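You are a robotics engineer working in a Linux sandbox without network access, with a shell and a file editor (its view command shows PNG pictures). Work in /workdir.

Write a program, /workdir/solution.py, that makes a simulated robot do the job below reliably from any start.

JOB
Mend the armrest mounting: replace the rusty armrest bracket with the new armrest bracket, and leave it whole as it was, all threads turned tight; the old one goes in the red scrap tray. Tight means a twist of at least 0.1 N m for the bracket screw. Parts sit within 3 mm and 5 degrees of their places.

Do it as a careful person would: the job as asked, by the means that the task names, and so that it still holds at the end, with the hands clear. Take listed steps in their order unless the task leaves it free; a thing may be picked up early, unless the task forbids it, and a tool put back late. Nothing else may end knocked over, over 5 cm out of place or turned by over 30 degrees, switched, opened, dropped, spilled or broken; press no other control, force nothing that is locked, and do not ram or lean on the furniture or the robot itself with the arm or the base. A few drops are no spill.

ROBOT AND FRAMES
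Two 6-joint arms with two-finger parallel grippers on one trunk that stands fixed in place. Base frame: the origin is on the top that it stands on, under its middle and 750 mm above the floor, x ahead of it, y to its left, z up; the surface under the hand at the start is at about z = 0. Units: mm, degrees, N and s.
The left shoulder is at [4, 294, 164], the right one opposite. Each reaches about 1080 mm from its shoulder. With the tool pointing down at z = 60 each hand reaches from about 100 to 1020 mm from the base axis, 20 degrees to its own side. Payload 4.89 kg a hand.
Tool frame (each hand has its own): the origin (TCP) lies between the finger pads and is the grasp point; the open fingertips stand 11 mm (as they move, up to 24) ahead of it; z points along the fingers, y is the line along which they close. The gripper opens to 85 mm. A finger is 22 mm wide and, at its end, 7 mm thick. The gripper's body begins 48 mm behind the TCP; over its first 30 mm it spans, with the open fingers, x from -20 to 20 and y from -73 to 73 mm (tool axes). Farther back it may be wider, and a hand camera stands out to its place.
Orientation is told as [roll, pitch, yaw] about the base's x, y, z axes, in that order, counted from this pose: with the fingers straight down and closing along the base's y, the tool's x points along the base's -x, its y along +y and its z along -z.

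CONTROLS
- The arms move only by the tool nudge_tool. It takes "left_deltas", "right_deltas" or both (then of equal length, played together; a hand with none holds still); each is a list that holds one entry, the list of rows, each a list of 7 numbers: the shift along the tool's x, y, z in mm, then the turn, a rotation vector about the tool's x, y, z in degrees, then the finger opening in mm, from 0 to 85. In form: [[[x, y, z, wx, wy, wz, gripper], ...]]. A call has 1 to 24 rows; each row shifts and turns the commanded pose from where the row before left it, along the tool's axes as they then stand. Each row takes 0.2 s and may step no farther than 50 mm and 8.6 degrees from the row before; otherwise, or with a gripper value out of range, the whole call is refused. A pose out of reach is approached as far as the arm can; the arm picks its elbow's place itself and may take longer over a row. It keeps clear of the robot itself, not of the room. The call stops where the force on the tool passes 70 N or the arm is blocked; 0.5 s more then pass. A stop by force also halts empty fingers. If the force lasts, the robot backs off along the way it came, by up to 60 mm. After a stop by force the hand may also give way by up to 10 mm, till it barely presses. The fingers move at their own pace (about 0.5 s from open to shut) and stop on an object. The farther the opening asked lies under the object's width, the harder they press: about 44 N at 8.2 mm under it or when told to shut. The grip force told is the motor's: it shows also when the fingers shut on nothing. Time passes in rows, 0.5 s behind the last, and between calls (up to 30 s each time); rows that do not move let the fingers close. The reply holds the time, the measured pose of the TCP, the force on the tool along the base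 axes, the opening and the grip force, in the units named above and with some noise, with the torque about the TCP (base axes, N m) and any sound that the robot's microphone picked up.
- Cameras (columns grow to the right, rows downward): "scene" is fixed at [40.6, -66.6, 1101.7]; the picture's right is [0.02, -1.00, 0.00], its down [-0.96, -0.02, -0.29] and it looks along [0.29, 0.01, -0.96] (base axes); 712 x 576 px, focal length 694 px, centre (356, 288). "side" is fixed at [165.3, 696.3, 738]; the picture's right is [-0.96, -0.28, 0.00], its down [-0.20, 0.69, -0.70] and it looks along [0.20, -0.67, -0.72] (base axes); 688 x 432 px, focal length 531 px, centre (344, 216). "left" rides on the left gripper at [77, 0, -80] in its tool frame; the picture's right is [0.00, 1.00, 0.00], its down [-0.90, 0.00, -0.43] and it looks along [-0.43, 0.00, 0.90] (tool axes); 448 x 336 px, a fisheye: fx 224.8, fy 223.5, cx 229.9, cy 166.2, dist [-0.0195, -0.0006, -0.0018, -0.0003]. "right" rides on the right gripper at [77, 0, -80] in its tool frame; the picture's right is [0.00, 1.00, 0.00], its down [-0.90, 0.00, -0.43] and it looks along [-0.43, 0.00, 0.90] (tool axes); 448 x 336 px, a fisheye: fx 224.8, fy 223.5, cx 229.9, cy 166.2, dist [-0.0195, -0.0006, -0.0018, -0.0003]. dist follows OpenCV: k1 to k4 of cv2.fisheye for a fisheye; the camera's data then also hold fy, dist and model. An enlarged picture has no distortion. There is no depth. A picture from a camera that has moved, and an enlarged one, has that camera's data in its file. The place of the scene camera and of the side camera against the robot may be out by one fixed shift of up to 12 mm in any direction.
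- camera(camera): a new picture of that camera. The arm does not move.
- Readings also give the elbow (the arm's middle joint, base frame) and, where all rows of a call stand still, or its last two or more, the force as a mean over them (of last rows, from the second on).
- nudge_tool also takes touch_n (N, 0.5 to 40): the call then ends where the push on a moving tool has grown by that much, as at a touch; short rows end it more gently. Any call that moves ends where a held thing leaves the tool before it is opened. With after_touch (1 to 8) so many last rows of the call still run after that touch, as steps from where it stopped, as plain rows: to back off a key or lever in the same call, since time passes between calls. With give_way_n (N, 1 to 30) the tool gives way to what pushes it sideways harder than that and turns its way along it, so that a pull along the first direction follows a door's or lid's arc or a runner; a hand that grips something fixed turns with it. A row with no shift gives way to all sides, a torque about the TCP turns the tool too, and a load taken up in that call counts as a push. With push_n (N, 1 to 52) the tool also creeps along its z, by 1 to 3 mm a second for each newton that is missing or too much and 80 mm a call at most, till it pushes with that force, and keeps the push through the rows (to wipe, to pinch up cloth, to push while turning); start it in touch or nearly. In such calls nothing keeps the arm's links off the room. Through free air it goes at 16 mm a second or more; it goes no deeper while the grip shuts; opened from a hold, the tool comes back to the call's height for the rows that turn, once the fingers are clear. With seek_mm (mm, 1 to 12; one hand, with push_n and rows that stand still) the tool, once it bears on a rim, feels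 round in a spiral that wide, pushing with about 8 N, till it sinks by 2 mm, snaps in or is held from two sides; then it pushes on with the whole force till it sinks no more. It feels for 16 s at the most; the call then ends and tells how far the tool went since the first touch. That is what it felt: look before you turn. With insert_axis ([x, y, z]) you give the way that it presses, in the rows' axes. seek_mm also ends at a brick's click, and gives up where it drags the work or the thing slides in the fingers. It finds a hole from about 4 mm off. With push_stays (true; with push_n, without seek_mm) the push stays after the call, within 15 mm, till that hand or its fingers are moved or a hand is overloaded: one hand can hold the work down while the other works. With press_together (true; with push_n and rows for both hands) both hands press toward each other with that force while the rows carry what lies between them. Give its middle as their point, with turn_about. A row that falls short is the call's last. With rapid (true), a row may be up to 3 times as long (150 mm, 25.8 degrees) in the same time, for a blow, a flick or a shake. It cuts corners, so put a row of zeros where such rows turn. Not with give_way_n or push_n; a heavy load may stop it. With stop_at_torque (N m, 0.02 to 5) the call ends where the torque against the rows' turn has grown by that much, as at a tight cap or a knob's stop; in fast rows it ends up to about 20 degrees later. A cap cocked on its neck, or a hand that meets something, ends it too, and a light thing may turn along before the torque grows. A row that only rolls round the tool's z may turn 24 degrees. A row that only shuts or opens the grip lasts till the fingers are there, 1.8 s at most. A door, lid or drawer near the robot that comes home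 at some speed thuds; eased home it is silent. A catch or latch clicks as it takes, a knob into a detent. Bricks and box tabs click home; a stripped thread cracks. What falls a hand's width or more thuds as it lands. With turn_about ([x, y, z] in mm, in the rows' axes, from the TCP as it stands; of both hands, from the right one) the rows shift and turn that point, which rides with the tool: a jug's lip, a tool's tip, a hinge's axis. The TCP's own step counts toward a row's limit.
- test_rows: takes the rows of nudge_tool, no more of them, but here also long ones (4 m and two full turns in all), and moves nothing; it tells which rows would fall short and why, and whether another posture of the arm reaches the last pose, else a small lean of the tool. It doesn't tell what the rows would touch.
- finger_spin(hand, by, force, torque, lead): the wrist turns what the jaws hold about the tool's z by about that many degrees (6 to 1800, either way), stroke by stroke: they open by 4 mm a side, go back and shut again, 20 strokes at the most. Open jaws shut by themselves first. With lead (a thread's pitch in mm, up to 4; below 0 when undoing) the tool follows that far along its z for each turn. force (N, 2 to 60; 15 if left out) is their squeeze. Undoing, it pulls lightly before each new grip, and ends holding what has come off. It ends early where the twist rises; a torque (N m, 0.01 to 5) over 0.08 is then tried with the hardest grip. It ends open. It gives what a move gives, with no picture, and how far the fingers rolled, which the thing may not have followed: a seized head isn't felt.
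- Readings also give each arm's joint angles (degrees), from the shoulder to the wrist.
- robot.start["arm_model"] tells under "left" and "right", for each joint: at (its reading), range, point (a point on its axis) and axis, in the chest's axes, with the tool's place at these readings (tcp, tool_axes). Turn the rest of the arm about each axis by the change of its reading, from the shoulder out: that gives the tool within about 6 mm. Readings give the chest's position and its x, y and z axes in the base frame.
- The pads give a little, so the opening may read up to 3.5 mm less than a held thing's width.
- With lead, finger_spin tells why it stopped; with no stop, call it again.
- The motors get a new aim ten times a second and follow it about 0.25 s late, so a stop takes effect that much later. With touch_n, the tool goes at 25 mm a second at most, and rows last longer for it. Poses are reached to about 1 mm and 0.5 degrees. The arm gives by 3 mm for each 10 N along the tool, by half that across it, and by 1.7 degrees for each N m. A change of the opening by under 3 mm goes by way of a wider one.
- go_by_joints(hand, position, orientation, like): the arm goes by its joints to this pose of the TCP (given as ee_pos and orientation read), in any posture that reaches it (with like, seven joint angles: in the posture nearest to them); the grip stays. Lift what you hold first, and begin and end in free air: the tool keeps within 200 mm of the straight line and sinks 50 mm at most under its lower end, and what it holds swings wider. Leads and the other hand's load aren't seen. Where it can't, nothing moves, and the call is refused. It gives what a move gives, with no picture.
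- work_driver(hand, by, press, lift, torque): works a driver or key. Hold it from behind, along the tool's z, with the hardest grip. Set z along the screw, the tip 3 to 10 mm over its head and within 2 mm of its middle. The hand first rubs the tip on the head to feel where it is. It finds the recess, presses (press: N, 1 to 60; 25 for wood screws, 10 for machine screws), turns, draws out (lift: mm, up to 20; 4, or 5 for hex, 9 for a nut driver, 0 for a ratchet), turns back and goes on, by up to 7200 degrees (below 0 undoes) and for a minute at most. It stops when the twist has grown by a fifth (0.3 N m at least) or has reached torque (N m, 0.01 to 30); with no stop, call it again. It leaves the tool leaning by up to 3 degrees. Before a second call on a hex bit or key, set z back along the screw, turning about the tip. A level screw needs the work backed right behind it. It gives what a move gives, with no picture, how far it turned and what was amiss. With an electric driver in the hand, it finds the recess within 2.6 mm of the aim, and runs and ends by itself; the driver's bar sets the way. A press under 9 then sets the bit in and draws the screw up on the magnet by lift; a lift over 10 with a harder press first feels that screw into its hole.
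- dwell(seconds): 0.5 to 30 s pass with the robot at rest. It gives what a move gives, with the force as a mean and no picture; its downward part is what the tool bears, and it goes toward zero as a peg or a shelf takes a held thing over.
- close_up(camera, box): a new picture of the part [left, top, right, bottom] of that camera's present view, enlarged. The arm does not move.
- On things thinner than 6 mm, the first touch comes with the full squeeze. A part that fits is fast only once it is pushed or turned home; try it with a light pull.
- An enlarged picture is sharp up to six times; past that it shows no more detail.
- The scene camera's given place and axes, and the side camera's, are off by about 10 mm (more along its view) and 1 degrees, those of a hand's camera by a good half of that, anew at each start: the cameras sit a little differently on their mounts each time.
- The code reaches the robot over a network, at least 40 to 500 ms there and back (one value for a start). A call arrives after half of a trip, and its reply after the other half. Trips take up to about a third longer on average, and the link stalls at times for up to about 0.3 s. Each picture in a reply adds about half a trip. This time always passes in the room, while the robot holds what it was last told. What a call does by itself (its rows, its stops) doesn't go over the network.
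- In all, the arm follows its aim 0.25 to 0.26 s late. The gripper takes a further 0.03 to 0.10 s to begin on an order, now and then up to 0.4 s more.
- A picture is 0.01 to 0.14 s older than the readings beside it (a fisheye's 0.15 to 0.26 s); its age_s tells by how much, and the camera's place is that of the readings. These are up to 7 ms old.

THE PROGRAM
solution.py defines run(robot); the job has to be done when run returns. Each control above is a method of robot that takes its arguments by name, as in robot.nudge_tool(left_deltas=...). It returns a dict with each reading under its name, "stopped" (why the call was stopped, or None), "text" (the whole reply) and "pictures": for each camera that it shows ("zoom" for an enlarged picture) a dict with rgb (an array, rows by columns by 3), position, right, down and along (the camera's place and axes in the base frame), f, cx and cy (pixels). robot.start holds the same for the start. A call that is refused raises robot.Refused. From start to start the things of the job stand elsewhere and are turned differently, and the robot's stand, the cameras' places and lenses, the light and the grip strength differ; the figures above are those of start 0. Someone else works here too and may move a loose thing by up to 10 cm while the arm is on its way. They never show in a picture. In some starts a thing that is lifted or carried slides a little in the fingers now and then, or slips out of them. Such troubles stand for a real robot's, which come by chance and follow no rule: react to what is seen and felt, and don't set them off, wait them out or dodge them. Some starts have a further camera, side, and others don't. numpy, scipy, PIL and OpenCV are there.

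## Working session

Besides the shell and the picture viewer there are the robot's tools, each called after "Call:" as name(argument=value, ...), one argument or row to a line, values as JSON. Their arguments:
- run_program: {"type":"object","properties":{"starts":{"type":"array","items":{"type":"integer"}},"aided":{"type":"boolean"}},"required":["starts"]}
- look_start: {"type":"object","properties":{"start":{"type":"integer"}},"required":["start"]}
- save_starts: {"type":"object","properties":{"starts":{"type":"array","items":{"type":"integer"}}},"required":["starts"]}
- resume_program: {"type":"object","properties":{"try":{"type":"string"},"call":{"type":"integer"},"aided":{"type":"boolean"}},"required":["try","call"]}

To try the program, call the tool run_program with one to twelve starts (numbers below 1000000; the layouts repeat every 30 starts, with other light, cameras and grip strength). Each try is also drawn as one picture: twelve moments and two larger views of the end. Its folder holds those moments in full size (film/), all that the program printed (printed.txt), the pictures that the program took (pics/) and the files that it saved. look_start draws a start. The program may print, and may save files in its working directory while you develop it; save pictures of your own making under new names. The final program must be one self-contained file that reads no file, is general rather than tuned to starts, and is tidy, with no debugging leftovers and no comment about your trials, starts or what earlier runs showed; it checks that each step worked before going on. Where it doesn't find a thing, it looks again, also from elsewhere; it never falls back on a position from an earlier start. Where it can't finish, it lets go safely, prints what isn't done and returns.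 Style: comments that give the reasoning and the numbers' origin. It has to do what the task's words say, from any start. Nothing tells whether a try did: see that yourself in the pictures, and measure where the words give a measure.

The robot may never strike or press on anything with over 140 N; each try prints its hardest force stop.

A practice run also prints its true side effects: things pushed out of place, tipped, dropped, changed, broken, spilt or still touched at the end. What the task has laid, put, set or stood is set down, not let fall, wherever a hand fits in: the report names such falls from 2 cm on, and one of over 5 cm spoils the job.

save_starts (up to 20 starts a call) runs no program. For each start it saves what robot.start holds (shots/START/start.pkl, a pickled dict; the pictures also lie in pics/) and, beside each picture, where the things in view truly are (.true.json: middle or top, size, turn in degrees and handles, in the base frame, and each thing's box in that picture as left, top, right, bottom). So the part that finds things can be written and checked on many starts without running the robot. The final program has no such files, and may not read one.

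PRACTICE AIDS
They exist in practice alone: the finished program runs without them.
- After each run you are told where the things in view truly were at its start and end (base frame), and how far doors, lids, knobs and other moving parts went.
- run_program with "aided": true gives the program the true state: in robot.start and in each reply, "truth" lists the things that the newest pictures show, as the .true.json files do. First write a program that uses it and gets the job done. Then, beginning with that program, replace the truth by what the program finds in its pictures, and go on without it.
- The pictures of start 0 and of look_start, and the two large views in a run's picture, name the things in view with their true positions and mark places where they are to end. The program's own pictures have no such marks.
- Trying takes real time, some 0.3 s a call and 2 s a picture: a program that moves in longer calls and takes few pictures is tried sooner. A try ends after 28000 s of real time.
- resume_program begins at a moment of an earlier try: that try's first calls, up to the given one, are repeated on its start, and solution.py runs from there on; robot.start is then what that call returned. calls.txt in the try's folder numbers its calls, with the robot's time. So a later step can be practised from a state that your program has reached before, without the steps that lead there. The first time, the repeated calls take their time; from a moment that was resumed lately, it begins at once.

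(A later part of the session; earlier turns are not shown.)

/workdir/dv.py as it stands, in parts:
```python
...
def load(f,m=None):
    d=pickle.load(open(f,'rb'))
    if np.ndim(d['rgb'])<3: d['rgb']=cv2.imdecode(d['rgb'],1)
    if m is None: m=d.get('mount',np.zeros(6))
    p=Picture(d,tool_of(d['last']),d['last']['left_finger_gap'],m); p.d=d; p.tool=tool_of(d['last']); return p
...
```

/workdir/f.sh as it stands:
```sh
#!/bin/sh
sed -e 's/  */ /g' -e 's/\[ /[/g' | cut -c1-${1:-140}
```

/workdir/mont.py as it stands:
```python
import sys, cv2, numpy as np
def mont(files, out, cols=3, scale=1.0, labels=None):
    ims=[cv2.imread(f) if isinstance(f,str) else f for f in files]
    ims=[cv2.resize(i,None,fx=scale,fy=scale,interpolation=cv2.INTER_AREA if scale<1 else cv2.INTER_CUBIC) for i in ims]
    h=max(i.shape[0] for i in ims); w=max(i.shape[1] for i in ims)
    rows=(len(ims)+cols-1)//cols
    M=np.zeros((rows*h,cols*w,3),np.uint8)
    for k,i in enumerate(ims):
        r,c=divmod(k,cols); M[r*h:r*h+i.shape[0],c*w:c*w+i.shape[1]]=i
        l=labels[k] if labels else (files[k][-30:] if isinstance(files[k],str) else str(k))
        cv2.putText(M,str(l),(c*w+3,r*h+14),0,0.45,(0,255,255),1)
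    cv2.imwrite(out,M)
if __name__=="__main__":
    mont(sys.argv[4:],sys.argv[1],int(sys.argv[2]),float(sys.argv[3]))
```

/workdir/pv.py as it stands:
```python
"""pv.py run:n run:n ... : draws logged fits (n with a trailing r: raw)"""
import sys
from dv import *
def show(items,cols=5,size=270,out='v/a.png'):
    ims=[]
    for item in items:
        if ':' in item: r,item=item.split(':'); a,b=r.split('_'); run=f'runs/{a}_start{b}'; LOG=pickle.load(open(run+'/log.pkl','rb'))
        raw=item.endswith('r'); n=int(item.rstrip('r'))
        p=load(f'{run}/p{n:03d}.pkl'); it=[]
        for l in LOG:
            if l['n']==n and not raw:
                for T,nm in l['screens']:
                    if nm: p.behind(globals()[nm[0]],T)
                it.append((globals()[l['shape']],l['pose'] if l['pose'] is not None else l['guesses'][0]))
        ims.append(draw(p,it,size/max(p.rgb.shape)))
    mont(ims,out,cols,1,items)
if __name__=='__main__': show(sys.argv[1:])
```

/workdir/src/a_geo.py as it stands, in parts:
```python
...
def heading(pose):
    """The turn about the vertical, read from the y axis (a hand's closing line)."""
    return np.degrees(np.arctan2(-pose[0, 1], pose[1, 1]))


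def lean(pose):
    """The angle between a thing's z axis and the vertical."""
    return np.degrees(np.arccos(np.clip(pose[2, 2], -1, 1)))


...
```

```bash
cd /workdir; echo S1; sed -n '/screw 2 taken out/,/t 314/p' runs/031_start1/dev.txt | ./f.sh 120; sed -n '/screw 3 put in  /,/t 623/p' runs/031_start1/dev.txt | ./f.sh 130; echo S6;  sed -n '/screw 1 driven home  /,/t 628/p' runs/031_start6/dev.txt | ./f.sh 130 | head -22
```

```text
S1
done: screw 2 taken out [t 267, call 158]
 p036 RUSTY OK [405.9 5.7 75. ] -0.3 [0.91, 0.91] [1.0, 1.0] err [1.1 0.7 0. ] tilt 0/0
 p037 SCREW OK [472. 5.5 85.5] 0.0 [0.95, 0.95] [1.0] err [1.3 0.6 0. ] tilt 0/3
 grip t 277.5 [471.2, 5.7, 105.1] [-0.4, -0.4, -0.2] F [0.5, -0.4, 0.1] T [-0.02, 0.01, 0.0] gap 10.3 
 p038 BLOCK OK [466.2 190.3 11.8] -90.3 [0.84, 0.84] [1.0] err [1.2 0.3 -0.2] tilt 0/0
 p039 SCREW OK [462.8 157. 39.1] -0.0 [0.85, 0.85] [1.0] err [3.7 -0. 1.2] tilt 1/23
 touch t 292.6 [473.9, 156.6, 44.6] [-0.9, 22.5, -0.4] F [0.5, 0.0, 0.7] T [-0.02, 0.01, 0.0] gap 10.3 
 touch t 296.0 [474.9, 155.9, 44.9] [-0.9, 22.4, -0.4] F [-1.1, -0.1, -0.5] T [-0.01, -0.09, -0.03] gap 10.3 
 touch t 299.3 [472.2, 156.8, 44.6] [-0.9, 22.6, -0.4] F [-1.3, 0.0, 1.0] T [0.0, -0.03, 0.02] gap 10.3 
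 touch t 302.8 [474.3, 158.0, 44.7] [-0.9, 22.5, -0.4] F [0.0, 0.7, 1.3] T [-0.01, -0.07, 0.0] gap 10.3 
 touch t 306.4 [474.3, 155.1, 44.4] [-0.9, 22.5, -0.4] F [-0.8, 0.3, -0.2] T [0.01, -0.05, 0.01] gap 10.3 
 touch t 309.6 [475.8, 156.5, 45.8] [-0.9, 22.2, -0.5] F [-0.4, -0.8, -1.2] T [-0.02, -0.02, -0.02] gap 10.3 
 touch t 313.6 [471.0, 156.5, 44.1] [-0.9, 22.7, -0.5] F [-0.5, 0.2, -0.2] T [0.0, -0.03, -0.02] gap 10.3 
trouble: the screw stopped 6.6 mm short of its place [t 314, call 194]
done: screw 3 put in [t 500, call 321]
 p067 DRIVER OK [341. 536.1 226. ] -0.7 [0.8, 0.81] [1.0] err [2. 0.1 0. ] tilt None/0
 grip t 513.0 [340.7, 536.3, 208.1] [0.0, 0.0, -0.7] F [-0.7, 0.4, 0.1] T [-0.02, 0.03, -0.01] gap 42.0 
 p068 DRIVER OK [420. 39.5 448.4] 44.8 [0.91, 0.91] [1.0] err [1.1 0.4 0.4] tilt None/0
 > heard: click t 533.6
 p071 NEW OK [405. 5.9 75. ] 0.4 [0.9, 0.9] [1.0, 1.0] err [0.9 -0.1 0. ] tilt 0/0
 p072 DRIVER OK [338. 9.7 318.8] 0.1 [0.93, 0.93] [1.0] err [0.8 -0.3 0.8] tilt None/0
 touch t 551.2 [337.9, 4.2, 285.2] [0.6, -0.8, 0.3] F [0.2, -0.1, -2.6] T [0.02, 0.05, -0.03] gap 42.0 
 push t 555.9 [338.2, 3.4, 280.6] [0.8, -0.7, 0.4] F [-1.1, 1.5, 6.4] T [0.22, 0.14, 0.03] gap 42.0 
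 push t 560.5 [339.0, 3.3, 277.8] [0.2, -1.2, 0.4] F [0.1, 0.1, 11.8] T [-0.02, 0.13, 0.0] gap 42.0 
 push t 565.2 [338.7, 3.7, 276.0] [0.2, -1.2, 0.6] F [-0.2, -1.7, 6.1] T [0.02, -0.01, 0.06] gap 42.0 
 push t 569.9 [338.6, 3.3, 273.3] [0.4, -1.0, 0.3] F [1.0, -2.3, 0.3] T [-0.41, -0.27, -0.03] gap 42.8 
 push t 574.5 [338.3, 3.6, 271.3] [0.4, -0.9, 0.3] F [-0.8, -1.2, 6.5] T [-0.11, 0.02, 0.11] gap 42.1 
 push t 579.2 [338.1, 3.9, 269.2] [0.3, -0.9, 0.3] F [1.5, -2.1, -1.9] T [-0.3, -0.21, -0.05] gap 42.3 
done: screw 1 driven home [t 580, call 354]
 p073 NEW OK [405.1 6.3 75. ] 0.3 [0.92, 0.92] [1.0, 1.0] err [0.9 0.3 0. ] tilt 0/0
 p074 DRIVER OK [403.1 7.2 325.8] 1.0 [0.69, 0.74] [0.8] err [-1. -0.3 -0.1] tilt None/1
 touch t 591.0 [404.7, 5.1, 275.2] [0.0, -0.7, -0.1] F [0.4, -0.1, -3.5] T [0.02, 0.05, 0.01] gap 42.2 
 push t 595.7 [405.5, 4.9, 270.7] [0.0, -0.5, -0.1] F [-1.3, 0.9, 8.1] T [0.11, 0.27, 0.0] gap 42.2 
 push t 600.4 [405.5, 5.0, 269.1] [-0.1, -1.1, 0.4] F [-1.3, 2.9, 16.5] T [0.38, 0.62, 0.06] gap 42.2 
 push t 605.0 [405.1, 4.9, 267.4] [0.0, -1.2, -0.1] F [1.4, -1.2, -0.9] T [0.01, -0.46, 0.0] gap 42.5 
 push t 609.7 [404.9, 5.3, 265.6] [0.1, -1.3, 0.0] F [0.7, 0.1, 8.1] T [0.06, -0.19, 0.3] gap 41.9 
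 STOP t 612.2 [405.0, 5.3, 265.8] [0.1, -1.6, 0.5] F [0.0, -0.1, -3.2] T [0.01, -0.07, -0.04] gap 41.9 e commanded pose is now the
trouble: stopped in row 10 (left hand): the force on the tool passed its limit at 70 N (the readings are from after the stop); the
 p075 NEW OK [405.1 6.1 75. ] 0.3 [0.95, 0.95] [1.0, 1.0] err [0.9 0.1 0. ] tilt 0/0
 p076 DRIVER OK [402.7 6.5 320.4] -0.7 [0.75, 0.75] [0.7] err [4.4 0.4 -1.6] tilt None/1
trouble: the bit met no screw [t 623, call 374]
S6
done: screw 1 driven home [t 569, call 343]
 p071 NEW OK [404.7 -45.2 75. ] 0.1 [0.93, 0.93] [1.0, 1.0] err [-1.4 -0.2 0. ] tilt 0/0
 p072 DRIVER OK [403.2 -45.9 323.6] 0.2 [0.59, 0.69] [1.0] err [5.2 -0.1 -4.4] tilt None/1
trouble: the bit met no screw [t 580, call 350]
 p073 NEW OK [404.6 -45.1 75. ] 0.0 [0.93, 0.93] [1.0, 1.0] err [-1.4 -0.1 0. ] tilt 0/0
 p074 DRIVER OK [403.8 -45.2 324.9] 0.1 [0.7, 0.84] [0.9] err [5.5 -0.8 1.9] tilt None/0
 touch t 589.7 [405.8, -46.8, 275.9] [0.1, 10.4, -0.3] F [0.1, 0.4, -2.0] T [0.0, 0.0, 0.03] gap 42.1 
 push t 594.3 [405.7, -47.4, 275.6] [0.2, 10.0, -0.3] F [0.6, 0.5, 9.6] T [0.19, -0.05, 0.0] gap 42.1 
 push t 599.0 [405.7, -47.0, 275.6] [0.1, 10.0, -0.3] F [1.5, 1.3, 8.0] T [0.11, -0.13, 0.0] gap 42.1 
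trouble: the screw has not followed the driver [t 600, call 361]
 p075 NEW OK [405. -45.3 75. ] 0.1 [0.92, 0.92] [1.0, 1.0] err [-1. -0.3 0. ] tilt 0/0
 p076 DRIVER OK [405.5 -44.6 316.3] 0.2 [0.83, 0.88] [1.0] err [0.5 0.2 0.4] tilt None/1
 touch t 610.3 [405.5, -45.4, 273.6] [-0.2, 8.9, -0.4] F [1.0, -0.2, -3.5] T [0.05, -0.14, -0.03] gap 42.1 
 push t 614.9 [405.3, -46.2, 268.2] [0.0, 8.8, -0.4] F [0.7, 1.2, 6.2] T [0.22, -0.06, 0.04] gap 42.1 
 STOP t 617.0 [405.8, -46.4, 268.0] [-0.1, 8.9, 0.4] F [1.7, 0.3, -1.6] T [0.05, -0.17, 0.01] gap 42.5 e commanded pose is now the
trouble: stopped in row 7 (left hand): the force on the tool passed its limit at 70 N (the readings are from after the stop); the 
 p077 NEW OK [404.8 -44.9 75. ] 0.1 [0.87, 0.87] [1.0, 1.0] err [-1.3 0.1 0. ] tilt 0/0
 p078 DRIVER OK [404.7 -45.3 317.3] 0.2 [0.88, 0.88] [1.0] err [0.3 0.1 0.3] tilt None/0
trouble: the bit met no screw [t 628, call 379]
```

```bash
cd /workdir; echo S15; sed -n '/rusty bracket in the tray  /,$p' runs/031_start15/dev.txt | ./f.sh 130 | head -8; echo S27;  sed -n '/cover taken off  /,$p' runs/031_start27/dev.txt | ./f.sh 130 | head; sed -n '50,62p' runs/031_start27/calls.txt | tr '\n' ';'; grep -h -A1 "grip t.*gap 1[01]" runs/031*/dev.txt | grep grip | awk '{print $NF}' | tr '\n' ' '; grep -h "SCREW" runs/031*/dev.txt | sed 's/.*tilt //' | tr '\n' ' '
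```

```text
S15
done: the rusty bracket in the tray [t 340, call 215]
 p046 NEW NONE [438.5 352.5 78.9] -89.5 [0.25, 0.42] [0.5, 1.0] err [277.5 138.7 50. ] tilt 0/9
 STOP t 354.2 [586.4, 272.7, 422.9] [3.8, -7.2, -80.7] F [-4.1, 0.0, 1.1] T [-0.03, -0.21, 0.09] gap 68.4 e commanded pose is now 
trouble: stopped in row 15 (left hand): the force on the tool passed its limit at 70 N (the readings are from after the stop); the
 p048 NEW NONE [438.5 352.5 78.9] -89.5 [0.3, 0.41] [0.5, 1.0] err [277.5 138.7 50. ] tilt 0/9
 STOP t 375.7 [588.4, 379.7, 421.5] [-5.7, -1.1, 110.0] F [-0.9, -1.1, -0.3] T [0.03, -0.01, 0.04] gap 65.6 e commanded pose is no
trouble: stopped in row 18 (left hand): the force on the tool passed its limit at 70 N (the readings are from after the stop); the
 p050 NEW NONE [438.5 352.5 78.9] -89.5 [0.28, 0.4] [0.5, 1.0] err [277.5 138.7 50. ] tilt 0/9
S27
done: the cover taken off [t 94, call 55]
stopped: the electric driver was not found within reach [t 127, call 76]
not done: screw 1 undone; screw 2 undone; screw 3 undone; the driver put back; screw 1 taken out; screw 2 taken out; screw 3 taken
50 86.3 s close_up;51 88.4 s nudge_tool;52 89.6 s nudge_tool;53 91.1 s nudge_tool;54 92.3 s nudge_tool;55 94.2 s nudge_tool;56 94.5 s test_rows;57 98.8 s nudge_tool;58 99.2 s close_up;59 100.4 s test_rows;60 103.0 s nudge_tool;61 103.4 s close_up;62 104.5 s test_rows;10.8 10.8 10.3 10.9 11.0 10.9 10.3 11.1 10.8 11.0 10.8 10.6 10.8 10.4 10.4 0/3 0/2 0/2 0/5 0/2 0/2 0/3 1/23 30/28 0/3 0/3 0/2 0/4 0/4 1/2 0/4 0/3 2/3 0/3 0/3 0/2 0/3 0/3 0/5 0/3 0/2 2/2 0/3 0/2 0/5 0/2 0/1 1/3 0/1 0/7 2/2 0/1 0/1 2/2 0/4 0/2 2/4 0/5 0/4 0/6 0/4 
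```

View /workdir/runs/031_start15/film.png

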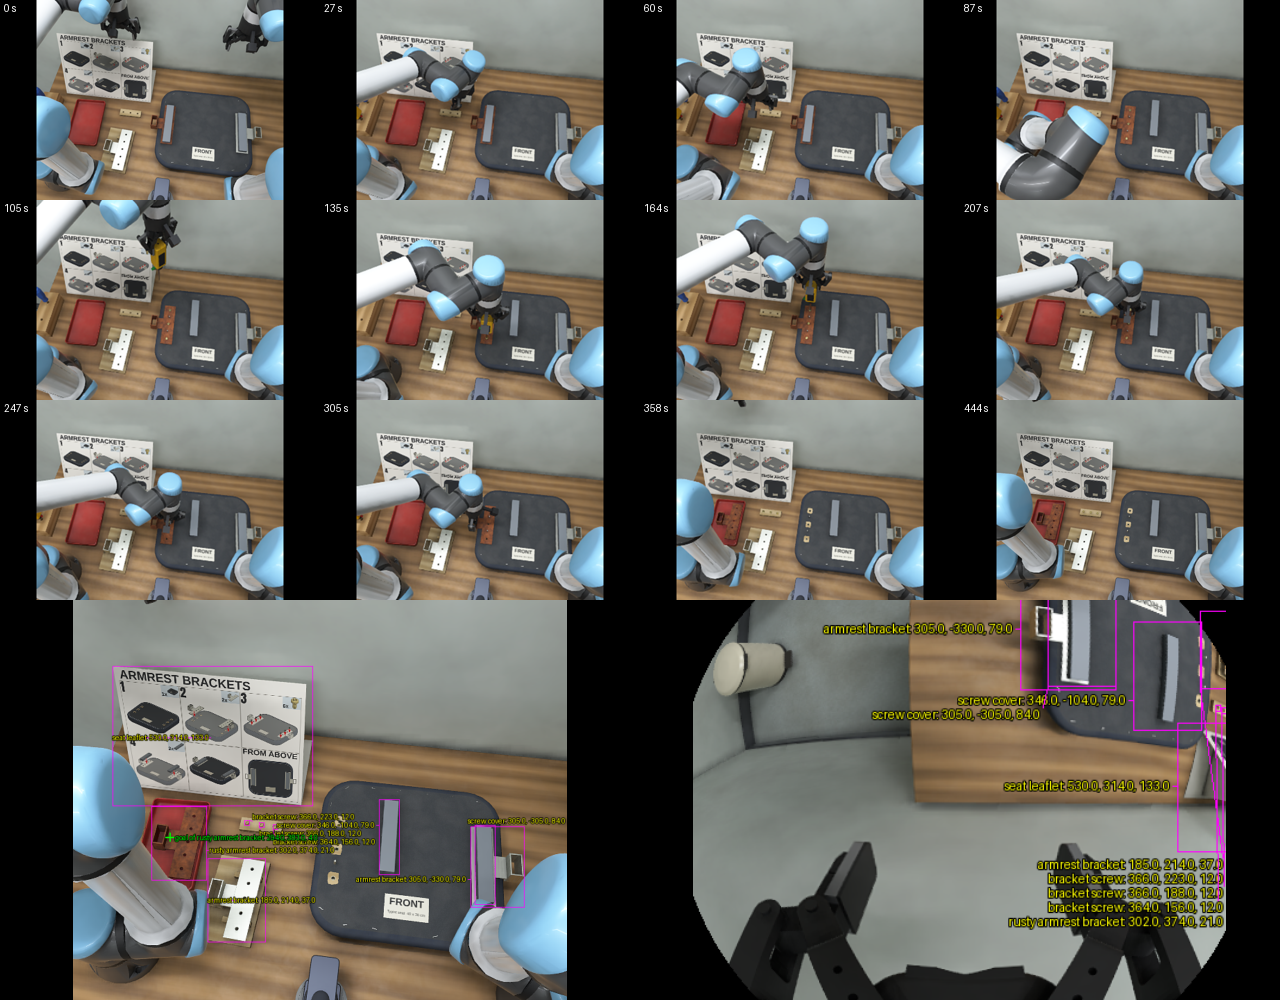

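```bash
cd /workdir; python3 - <<'E'
from dv import *
M=pickle.load(open('runs/031_start15/moves.pkl','rb'))
for side,a0,p0,g,p,n,o,r,t,F in M:
    if 336<t<380: print(t,n,'from',a0[:3,3].round(),'%.0f'%heading(a0),'goal',g[:3,3].round(),'%.0f/%.0f'%(heading(g),180-lean(g)),'got',p[:3,3].round(),'%.0f'%heading(p))
for n in (46,47,48,49):
    d=pickle.load(open(f'runs/031_start15/p{n:03d}.pkl','rb')); print(n,d['last']['left_ee_pos'],d['last']['left_orientation'],d['last']['left_joint angles'])
E
grep -l "work_driver\|what was amiss\|amiss" runs/0[01]*/printed.txt; grep -h -i "driver" runs/0[01]*/printed.txt | cut -c1-260 | sort | uniq -c | sort -rn | head -14
```

```text
337.3 17 from [302. 403. 257.] 92 goal [275. 384. 268.] -0/0 got [274. 385. 264.] 0
339.7 5 from [274. 385. 264.] 0 goal [288. 351. 218.] -0/0 got [288. 352. 221.] 0
342.6 9 from [288. 352. 221.] 0 goal [494. 353. 162.] 0/10 got [493. 352. 161.] 0
347.1 14 from [493. 352. 161.] 0 goal [498. 353. 420.] 0/0 got [500. 353. 421.] -0
356.2 1 from [586. 273. 423.] -80 goal [586. 273. 423.] -80/8 got [584. 272. 422.] -81
358.2 7 from [584. 272. 422.] -81 goal [584. 272. 482.] -81/8 got [586. 273. 481.] -81
363.3 22 from [586. 273. 481.] -81 goal [494. 353. 162.] 0/10 got [496. 353. 163.] 1
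367.9 14 from [496. 353. 163.] 1 goal [498. 353. 420.] 0/0 got [499. 356. 418.] -0
376.6 1 from [588. 380. 422.] 110 goal [588. 380. 422.] 110/6 got [588. 379. 422.] 110
378.4 6 from [588. 380. 422.] 110 goal [588. 380. 482.] 110/5 got [588. 380. 482.] 110
46 [492.7, 352.1, 160.6] [0.0, -9.6, 0.3] [-9.9, -8.1, 0.0, 129.0, 130.4, 88.4, -9.5]
47 [499.8, 352.7, 421.2] [-0.2, 0.0, -0.1] [-8.9, -8.1, 0.0, 86.5, 78.4, 89.8, -9.0]
48 [495.7, 352.6, 163.1] [0.1, -9.6, 0.6] [-9.7, -7.8, 0.0, 128.4, 130.1, 88.6, -9.0]
49 [498.9, 356.1, 418.1] [-0.1, -0.1, -0.3] [-9.4, -8.4, 0.0, 87.3, 78.9, 89.9, -9.6]
runs/007_start0/printed.txt
      1 {'name': 'electric cross screwdriver', 'centre': [434.0, 267.0, 21.0], 'size': [42.0, 42.0, 134.0], 'yaw': 123.0, 'tilt': 90, 'foot_top_z': [0.0, 42.0]}
      1 {'name': 'electric cross screwdriver', 'centre': [265.0, 430.0, 159.0], 'size': [42.0, 42.0, 134.0], 'yaw': 15.0, 'tilt': 1, 'foot_top_z': [91.0, 227.0]}
      1 {'name': 'electric cross screwdriver', 'centre': [265.0, 429.0, 159.0], 'size': [42.0, 42.0, 134.0], 'yaw': 15.0, 'tilt': 1, 'foot_top_z': [92.0, 226.0]}
      1 driver back t 562.8 [263.4, 428.1, 214.3] [-0.1, -0.6, 15.1] F [2.1, -0.2, -2.1] T [0.02, -0.4, -0.04] gap 42.0 43.6 stop: stopped in row 17 (left hand): the force on the tool changed by as much as was asked; the commanded pose now lies on the row's line, as f
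      1 driver back t 482.7 [261.3, 427.8, 275.3] [0.0, -0.1, 14.8] F [0.0, -0.2, -2.3] T [-0.05, 0.05, 0.02] gap 41.9 43.2 stop: stopped in row 5 (left hand): the force on the tool changed by as much as was asked; the commanded pose now lies on the row's line, as far
      1 driver back t 141.4 [263.1, 429.4, 210.7] [-0.4, -0.4, 15.1] F [0.4, -1.2, -2.1] T [-0.24, -0.09, 0.01] gap 42.2 43.4 stop: stopped in row 18 (left hand): the force on the tool changed by as much as was asked; the commanded pose now lies on the row's line, as 
      1 [{'name': 'electric cross screwdriver', 'centre': [406.0, -95.0, 233.0], 'size': [42.0, 42.0, 134.0], 'yaw': 0.0, 'tilt': 0, 'foot_top_z': [166.0, 300.0]}, {'name': 'way bar (green end pushed in: it drives in; red: o', 'centre': [406.0, -90.0, 182.0], 'moves':
      1 [{'name': 'armrest bracket', 'centre': [271.0, 208.0, 37.0], 'size': [98.0, 176.0, 42.0], 'yaw': -105.0, 'tilt': 0, 'foot_top_z': [16.0, 58.0]}, {'name': 'armrest bracket', 'centre': [405.0, -330.0, 79.0], 'size': [98.0, 176.0, 42.0], 'yaw': 90.0, 'tilt': 0, '
      1     r=b.call('work_driver',hand=L,by=-3600,press=10); b.st(L,'undo'); b.extra(r)
```

```bash
cd /workdir; sed -n '/t 314/,/screw 3 taken/p' runs/031_start1/dev.txt | ./f.sh 120; python3 pv.py 031_1:39 39r 41 74 031_6:72
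```

```text
trouble: the screw stopped 6.6 mm short of its place [t 314, call 194]
 p040 BLOCK OK [465.8 189.8 11.8] -90.5 [0.89, 0.89] [1.0] err [0.8 -0.2 -0.2] tilt 0/0
 p041 SCREW OK [464.9 156.7 37.8] 0.5 [0.7, 0.91] [1.0] err [1.3 -0.4 0.2] tilt 30/28
 touch t 330.2 [462.9, 155.2, 39.0] [0.0, -5.7, -0.3] F [-0.3, 1.0, 0.7] T [0.0, 0.01, 0.03] gap 10.3 
 release: off [0. -0.5 0.3 -0.1 0.1 -0.1]
 p042 SCREW OK [465.3 155.1 19.3] 0.2 [0.9, 0.9] [1.0] err [1.7 0.2 -0.2] tilt 0/3
done: screw 3 taken out [t 333, call 206]
```

View /workdir/v/a.png

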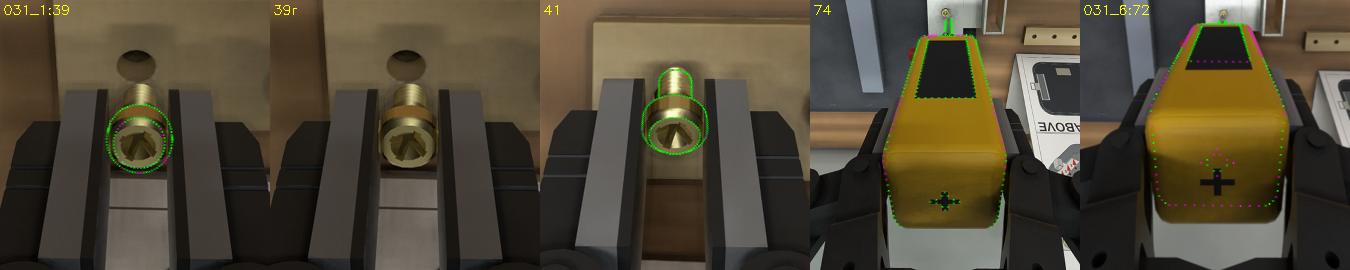

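```bash
cd /workdir; ls; cat mk.sh; cat src/a_geo.py src/b_shapes.py
```

```text
M.pkl
M20.pkl
dv.py
e1.py
e2.py
e3.py
e4.py
e5.py
e6.py
e7.py
f.sh
hooks.py
layouts.pkl
lib0.py
mk.sh
mont.py
pics
pv.py
runs
shots
solution.py
src
start0
t1.py
t10.py
t11.py
t12.py
t13.py
t2.py
t3.py
t4.py
t5.py
t6.py
t7.py
t8.py
t9.py
v
vis0.py
x1.py
x2.py
#!/bin/sh
cd /workdir; if [ "$1" = final ]; then cat src/[a-f]_*.py > solution.py; else cat src/[a-f]_*.py hooks.py > solution.py; fi; python3 -m pyflakes solution.py 2>/dev/null; python3 -c "import solution" && wc -l solution.py
"""Replace the rusty armrest bracket of a seat by the new one.

Order of work: cover off, screws undone with the electric driver and stood in
their block, rusty bracket into the red tray, new bracket onto the pins, screws
in, driven home and tried for tightness, cover on.

The left hand does the work; the right one only pushes the driver's bar across.
Every place comes from the left hand's camera: a thing is found by its outline
and colours, then its edge model is fitted to the picture. The same fit tells
how a thing sits in the fingers, so a slide there is allowed for. Lengths are in
mm, angles in degrees, poses are 4 x 4 matrices in the base frame.
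"""
import re
from functools import cache

import cv2
import numpy as np
from scipy.optimize import least_squares
from scipy.spatial import ConvexHull
from scipy.spatial.transform import Rotation


class Trouble(Exception):
    """A step did not go as it should; it may be begun again with a new look."""


class Unfinished(Exception):
    """A step has failed too often, and the job cannot go on."""


# --------------------------------------------------------------------- poses

def shift(x=0.0, y=0.0, z=0.0):
    pose = np.eye(4)
    pose[:3, 3] = x, y, z
    return pose


def turn(x=0.0, y=0.0, z=0.0):
    """The turn by a rotation vector."""
    pose = np.eye(4)
    pose[:3, :3] = Rotation.from_rotvec([x, y, z], degrees=True).as_matrix()
    return pose


def step(six):
    """A shift and a rotation vector, as in a row of nudge_tool, as a pose."""
    return shift(*six[:3]) @ turn(*six[3:])


def between(first, second):
    """The step that leads from one pose to another, in the axes of the first."""
    change = inv(first) @ second
    return np.r_[change[:3, 3], Rotation.from_matrix(change[:3, :3]).as_rotvec(degrees=True)]


def apply(pose, points):
    return np.asarray(points, float) @ pose[:3, :3].T + pose[:3, 3]


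def unit(vectors):
    return vectors / (norm(vectors, axis=-1, keepdims=True) + 1e-12)


def wrap(angle):
    return (angle + 180.0) % 360.0 - 180.0


def heading(pose):
    """The turn about the vertical, read from the y axis (a hand's closing line)."""
    return np.degrees(np.arctan2(-pose[0, 1], pose[1, 1]))


def lean(pose):
    """The angle between a thing's z axis and the vertical."""
    return np.degrees(np.arccos(np.clip(pose[2, 2], -1, 1)))


def level(point, yaw=0.0):
    return shift(*point) @ turn(z=yaw)


def raised(pose, by):
    return shift(z=by) @ pose


def at_height(pose, z):
    return raised(pose, z - pose[2, 3])


inv, norm = np.linalg.inv, np.linalg.norm
DOWN = turn(y=180)  # the tool's axes at the orientation [0, 0, 0]


# -------------------------------------------------------------------- shapes

class Solid:
    """A convex body, given by its corners."""

    def __init__(self, corners):
        self.hull = ConvexHull(corners)
        self.planes = np.unique(self.hull.equations.round(6), axis=0)

    def hides(self, points, eye):
        """For which points the line of sight to the eye passes through this body."""
        sight = eye - points
        height = (points + 0.3 * unit(sight)) @ self.planes[:, :3].T + self.planes[:, 3]
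        rate = sight @ self.planes[:, :3].T + 1e-9
        enters = np.where(rate < 0, -height / rate, 0).max(axis=-1)
        leaves = np.where(rate > 0, -height / rate, 1).min(axis=-1)
        return np.maximum(enters, 0) < np.minimum(leaves, 1)

    def edges(self):
        """The two ends of each edge and the normals of the two faces that meet in it."""
        hull = self.hull
        for face, neighbours in enumerate(hull.neighbors):
            for corner, other in enumerate(neighbours):
                normals = hull.equations[[face, other], :3]
                if other > face and normals[0] @ normals[1] < 0.9999:
                    yield (*hull.points[np.delete(hull.simplices[face], corner)], *normals)


class Shape:
    """What a camera can see of a thing.

    solids: its convex parts. marks: closed lines on its faces (holes, print), each
    with the face's normal. patches: points, and the colour that they show from above.
    spacing: the distance between its edge points, which also sets how finely it is searched for.
    """

    def __init__(self, solids, marks=(), patches=(), spacing=3.0):
        self.solids, self.patches, self.spacing = solids, patches, spacing
        lines = [(*edge, owner) for owner, solid in enumerate(solids) for edge in solid.edges()]
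        lines += [(a, b, normal, normal, -1) for loop, normal in marks for a, b in sides(loop)]
        samples = [(point, unit(b - a), front, back, owner, length / spacing)
                   for a, b, front, back, owner in lines for point, length in spread(a, b, spacing)]
        self.points, self.tangents, self.front, self.back, self.owner, lengths = map(np.array, zip(*samples))
        # Two faces that meet at under 50 degrees show no line, except as an outline.
        self.sharp = (np.sum(self.front * self.back, axis=1) < 0.64) | (self.owner < 0)
        # Marks are flat, so neither shade nor a side face shifts them: they count more.
        self.weights = lengths * np.where(self.owner < 0, 3.0, 1.0)

    def visible(self, eye):
        """The indices of the edge points that an eye (in the shape's frame) sees as edges."""
        sight = unit(eye - self.points)
        front, back = np.sum(sight * self.front, axis=1), np.sum(sight * self.back, axis=1)
        index = np.flatnonzero((front * back < 0) | (self.sharp & (np.minimum(front, back) > 0.1)))
        for owner, solid in enumerate(self.solids):
            index = index[(self.owner[index] == owner) | ~solid.hides(self.points[index], eye)]
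        return index


def sides(loop):
    return zip(loop, np.roll(loop, -1, axis=0))


def spread(a, b, spacing):
    """Points along a line, each with the length that it stands for."""
    count = max(1, round(norm(b - a) / spacing))
    return [(a + (b - a) * (k + 0.5) / count, norm(b - a) / count) for k in range(count)]


def circle(radius, x=0.0, y=0.0, z=0.0, corners=24):
    angles = np.arange(corners) * 2 * np.pi / corners
    return np.column_stack([radius * np.cos(angles), radius * np.sin(angles), 0 * angles]) + [x, y, z]


def oblong(half_x, half_y, y=0.0, z=0.0, rounding=0.0):
    quarters = circle(rounding, corners=12)
    loop = []
    for k, (sx, sy) in enumerate(((1, 1), (-1, 1), (-1, -1), (1, -1))):
        arc = quarters[np.arange(3 * k, 3 * k + 4) % 12] if rounding else quarters[:1]
        loop.append(arc + [sx * (half_x - rounding), y + sy * (half_y - rounding), z])
    return np.vstack(loop)


def box(xs, ys, zs):
    return Solid([(x, y, z) for x in xs for y in ys for z in zs])


def turned(profile, x=0.0):
    """A round body from (radius, z) pairs."""
    return Solid(np.vstack([circle(radius, x, 0, z) for radius, z in profile]))


def dots(xs, ys, z):
    return np.array([(x, y, z) for x in xs for y in ys], float)


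def fingertip(gap):
    """How far the fingertips stand ahead of the TCP; they swing on links 57 mm long."""
    return 24.3 - 57 + np.sqrt(57 ** 2 - (gap / 2 - 5.5) ** 2)


def gripper_solids(gap):
    """The parts of the gripper that can get in its own camera's way, in the tool frame."""
    tip, inner = fingertip(gap), gap / 2
    solids = [box((-38, 38), (-45, 45), (-120, -55))]
    for side in (-1, 1):
        solids.append(box((-11.5, 11.5), (side * (inner + 0.6), side * (inner + 15)), (tip - 40, tip + 0.5)))
        knuckle = dots((-20, 20), (side * (inner + 8), side * (inner + 34)), tip - 34)
        solids.append(Solid(np.vstack([knuckle, dots((-21, 21), (side * 4, side * 70), -70)])))
    return solids


# Colours, as ranges of red/green and of blue/green that hold under any light.
GREY = ((0.85, 1.12), (0.88, 1.3))
WOOD = ((1.08, 1.45), (0.55, 0.85))
RUST = ((1.3, 2.6), (0.6, 1.1))
RED = ((1.9, 20.0), (0.7, 1.5))
GREEN = ((0.02, 0.6), (0.2, 0.9))
YELLOW = ((1.1, 1.7), (0.01, 0.4))
BRASS = ((0.98, 1.3), (0.3, 0.68))

# The parts' sizes, measured in calibrated close pictures. A bracket's frame lies
# in its middle hole on top of the plate, x along the holes, y toward the socket.
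# The "mount" is the frame of a bracket that sits on the seat. The cover's frame
# lies in its open underside, that of any other thing in the middle of its top.
UP = np.array([0.0, 0.0, 1.0])
SCREW_HOLES, PIN_HOLES, BLOCK_HOLES = (-66.0, 0.0, 66.0), (-33.0, 33.0), (-34.0, 0.0, 34.0)
PLATE, PIN_TOP, COVER_HEIGHT, BLOCK_HEIGHT, BLOCK_BORE = 5.0, 11.0, 17.0, 12.0, 7.5
SCREW_LENGTH, HEAD_HEIGHT, THREAD = 15.0, 4.0, 6.5  # THREAD: how far a screw turns in
SOCKET_Y, SOCKET_TOP, SOCKET_BOTTOM = 61.0, 25.0, -17.0
DRIVER_LENGTH, BAR_DEPTH, STAND_BORE = 220.0, 118.0, 64.0
# Heights over the table.
MOUNT_Z, SEAT_Z, REST_Z, TRAY_Z, TRAY_FLOOR, DRIVER_Z, STAND_Z = 75.0, 70.0, 33.0, 25.0, 4.0, 226.0, 70.0
# On a flat top a bracket lies on its plate's far edge and its socket: 12 mm in 72.
LYING = shift(z=8.9) @ turn(x=9.5)

BRACKET_SOLIDS = [box((-88, 88), (-24, 24), (-PLATE, 0)), box((-24, 24), (24, 48), (-PLATE, 0)),
                  box((-24, 24), (48, 74), (SOCKET_BOTTOM, SOCKET_TOP))]


def bracket(colour):
    return Shape(BRACKET_SOLIDS, marks=[(circle(3.9, x), UP) for x in SCREW_HOLES + PIN_HOLES],
                 patches=[(dots(range(-70, 71, 20), (-19, 19), 0), colour),
                          (dots((-15, 0, 15), (30, 38), 0), colour)])


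def driver():
    """A yellow body with a black cross on top and a black pad on two sides, its nose and its shaft."""
    rings = [(5.5 * (1 - np.sin(a)), 5.5 * (1 - np.cos(a))) for a in np.radians([0, 30, 60, 85])]
    body = Solid(np.vstack([oblong(20.7 - inset, 20.7 - inset, z=z, rounding=5.51 - inset)
                            for inset, depth in rings for z in (0.3 - depth, depth - 108.3)]))
    cross = np.vstack([apply(turn(z=90 * k), [(5, -1, 0.4), (5, 1, 0.4), (1, 1, 0.4)]) for k in range(4)])
    pad = np.array([(21.1, 12.85, -30), (21.1, -12.85, -30), (21.1, -12.85, -102), (21.1, 12.85, -102)])
    return Shape([body, turned([(14, -108), (14, -124), (5, -134)]), turned([(3.2, -134), (3.2, -208)])],
                 marks=[(cross, UP)] + [(pad * [side, 1, 1], np.array([side, 0, 0])) for side in (-1, 1)],
                 patches=[(dots((-12, 12), (-12, 12), 0), YELLOW)])


NEW, RUSTY, DRIVER = bracket(GREY), bracket(RUST), driver()
COVER = Shape([box((-84, 84), (-16, 16), (0, COVER_HEIGHT))],
              patches=[(dots(range(-70, 71, 20), (-8, 8), COVER_HEIGHT), GREY)])
COVERED = Shape(BRACKET_SOLIDS + COVER.solids, patches=COVER.patches + RUSTY.patches[1:])
# The bare seat shows its two pins, and three threaded inserts in patches of bare wood.
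BARE = Shape([turned([(3, -PLATE), (3, PIN_TOP - 1.5), (1.8, PIN_TOP)], x) for x in PIN_HOLES],
             marks=[(circle(radius, x, z=-PLATE), UP) for x in SCREW_HOLES for radius in (3.6, 5.1)], spacing=2,
             patches=[(np.vstack([circle(8, x, z=-PLATE, corners=4) for x in SCREW_HOLES]), WOOD),
                      (dots((-45, -22, 22, 45), (-8, 8), -PLATE), GREY)])
BLOCK = Shape([box((-50, 50), (-16, 16), (-BLOCK_HEIGHT, 0))], marks=[(circle(3.9, x), UP) for x in BLOCK_HOLES],
              patches=[(dots((-44, -17, 17, 44), (-9, 9), 0), WOOD)])
TRAY = Shape([Solid(np.vstack([oblong(110, 70, z=z, rounding=12) for z in (0, -TRAY_Z)]))], spacing=6,
             patches=[(dots((-90, -45, 0, 45, 90), (-50, 0, 50), -12), RED)])
# The stand's frame lies in the electric driver's hole.
STAND = Shape([box((-53, 137), (-35, 35), (-STAND_Z, 0))], marks=[(circle(5.3), UP)], spacing=4,
              patches=[(dots((-40, -20, 20), (-22, 0, 22), 0), WOOD)])
SCREW = Shape([turned([(4.27, 0), (5.5, -1.3), (5.5, -HEAD_HEIGHT)]),
               turned([(2.95, -HEAD_HEIGHT), (2.95, 1.6 - SCREW_LENGTH), (1.6, -SCREW_LENGTH)])],
              marks=[(circle(4.27), UP)], spacing=0.45, patches=[(circle(3.8, corners=8), BRASS)])
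```

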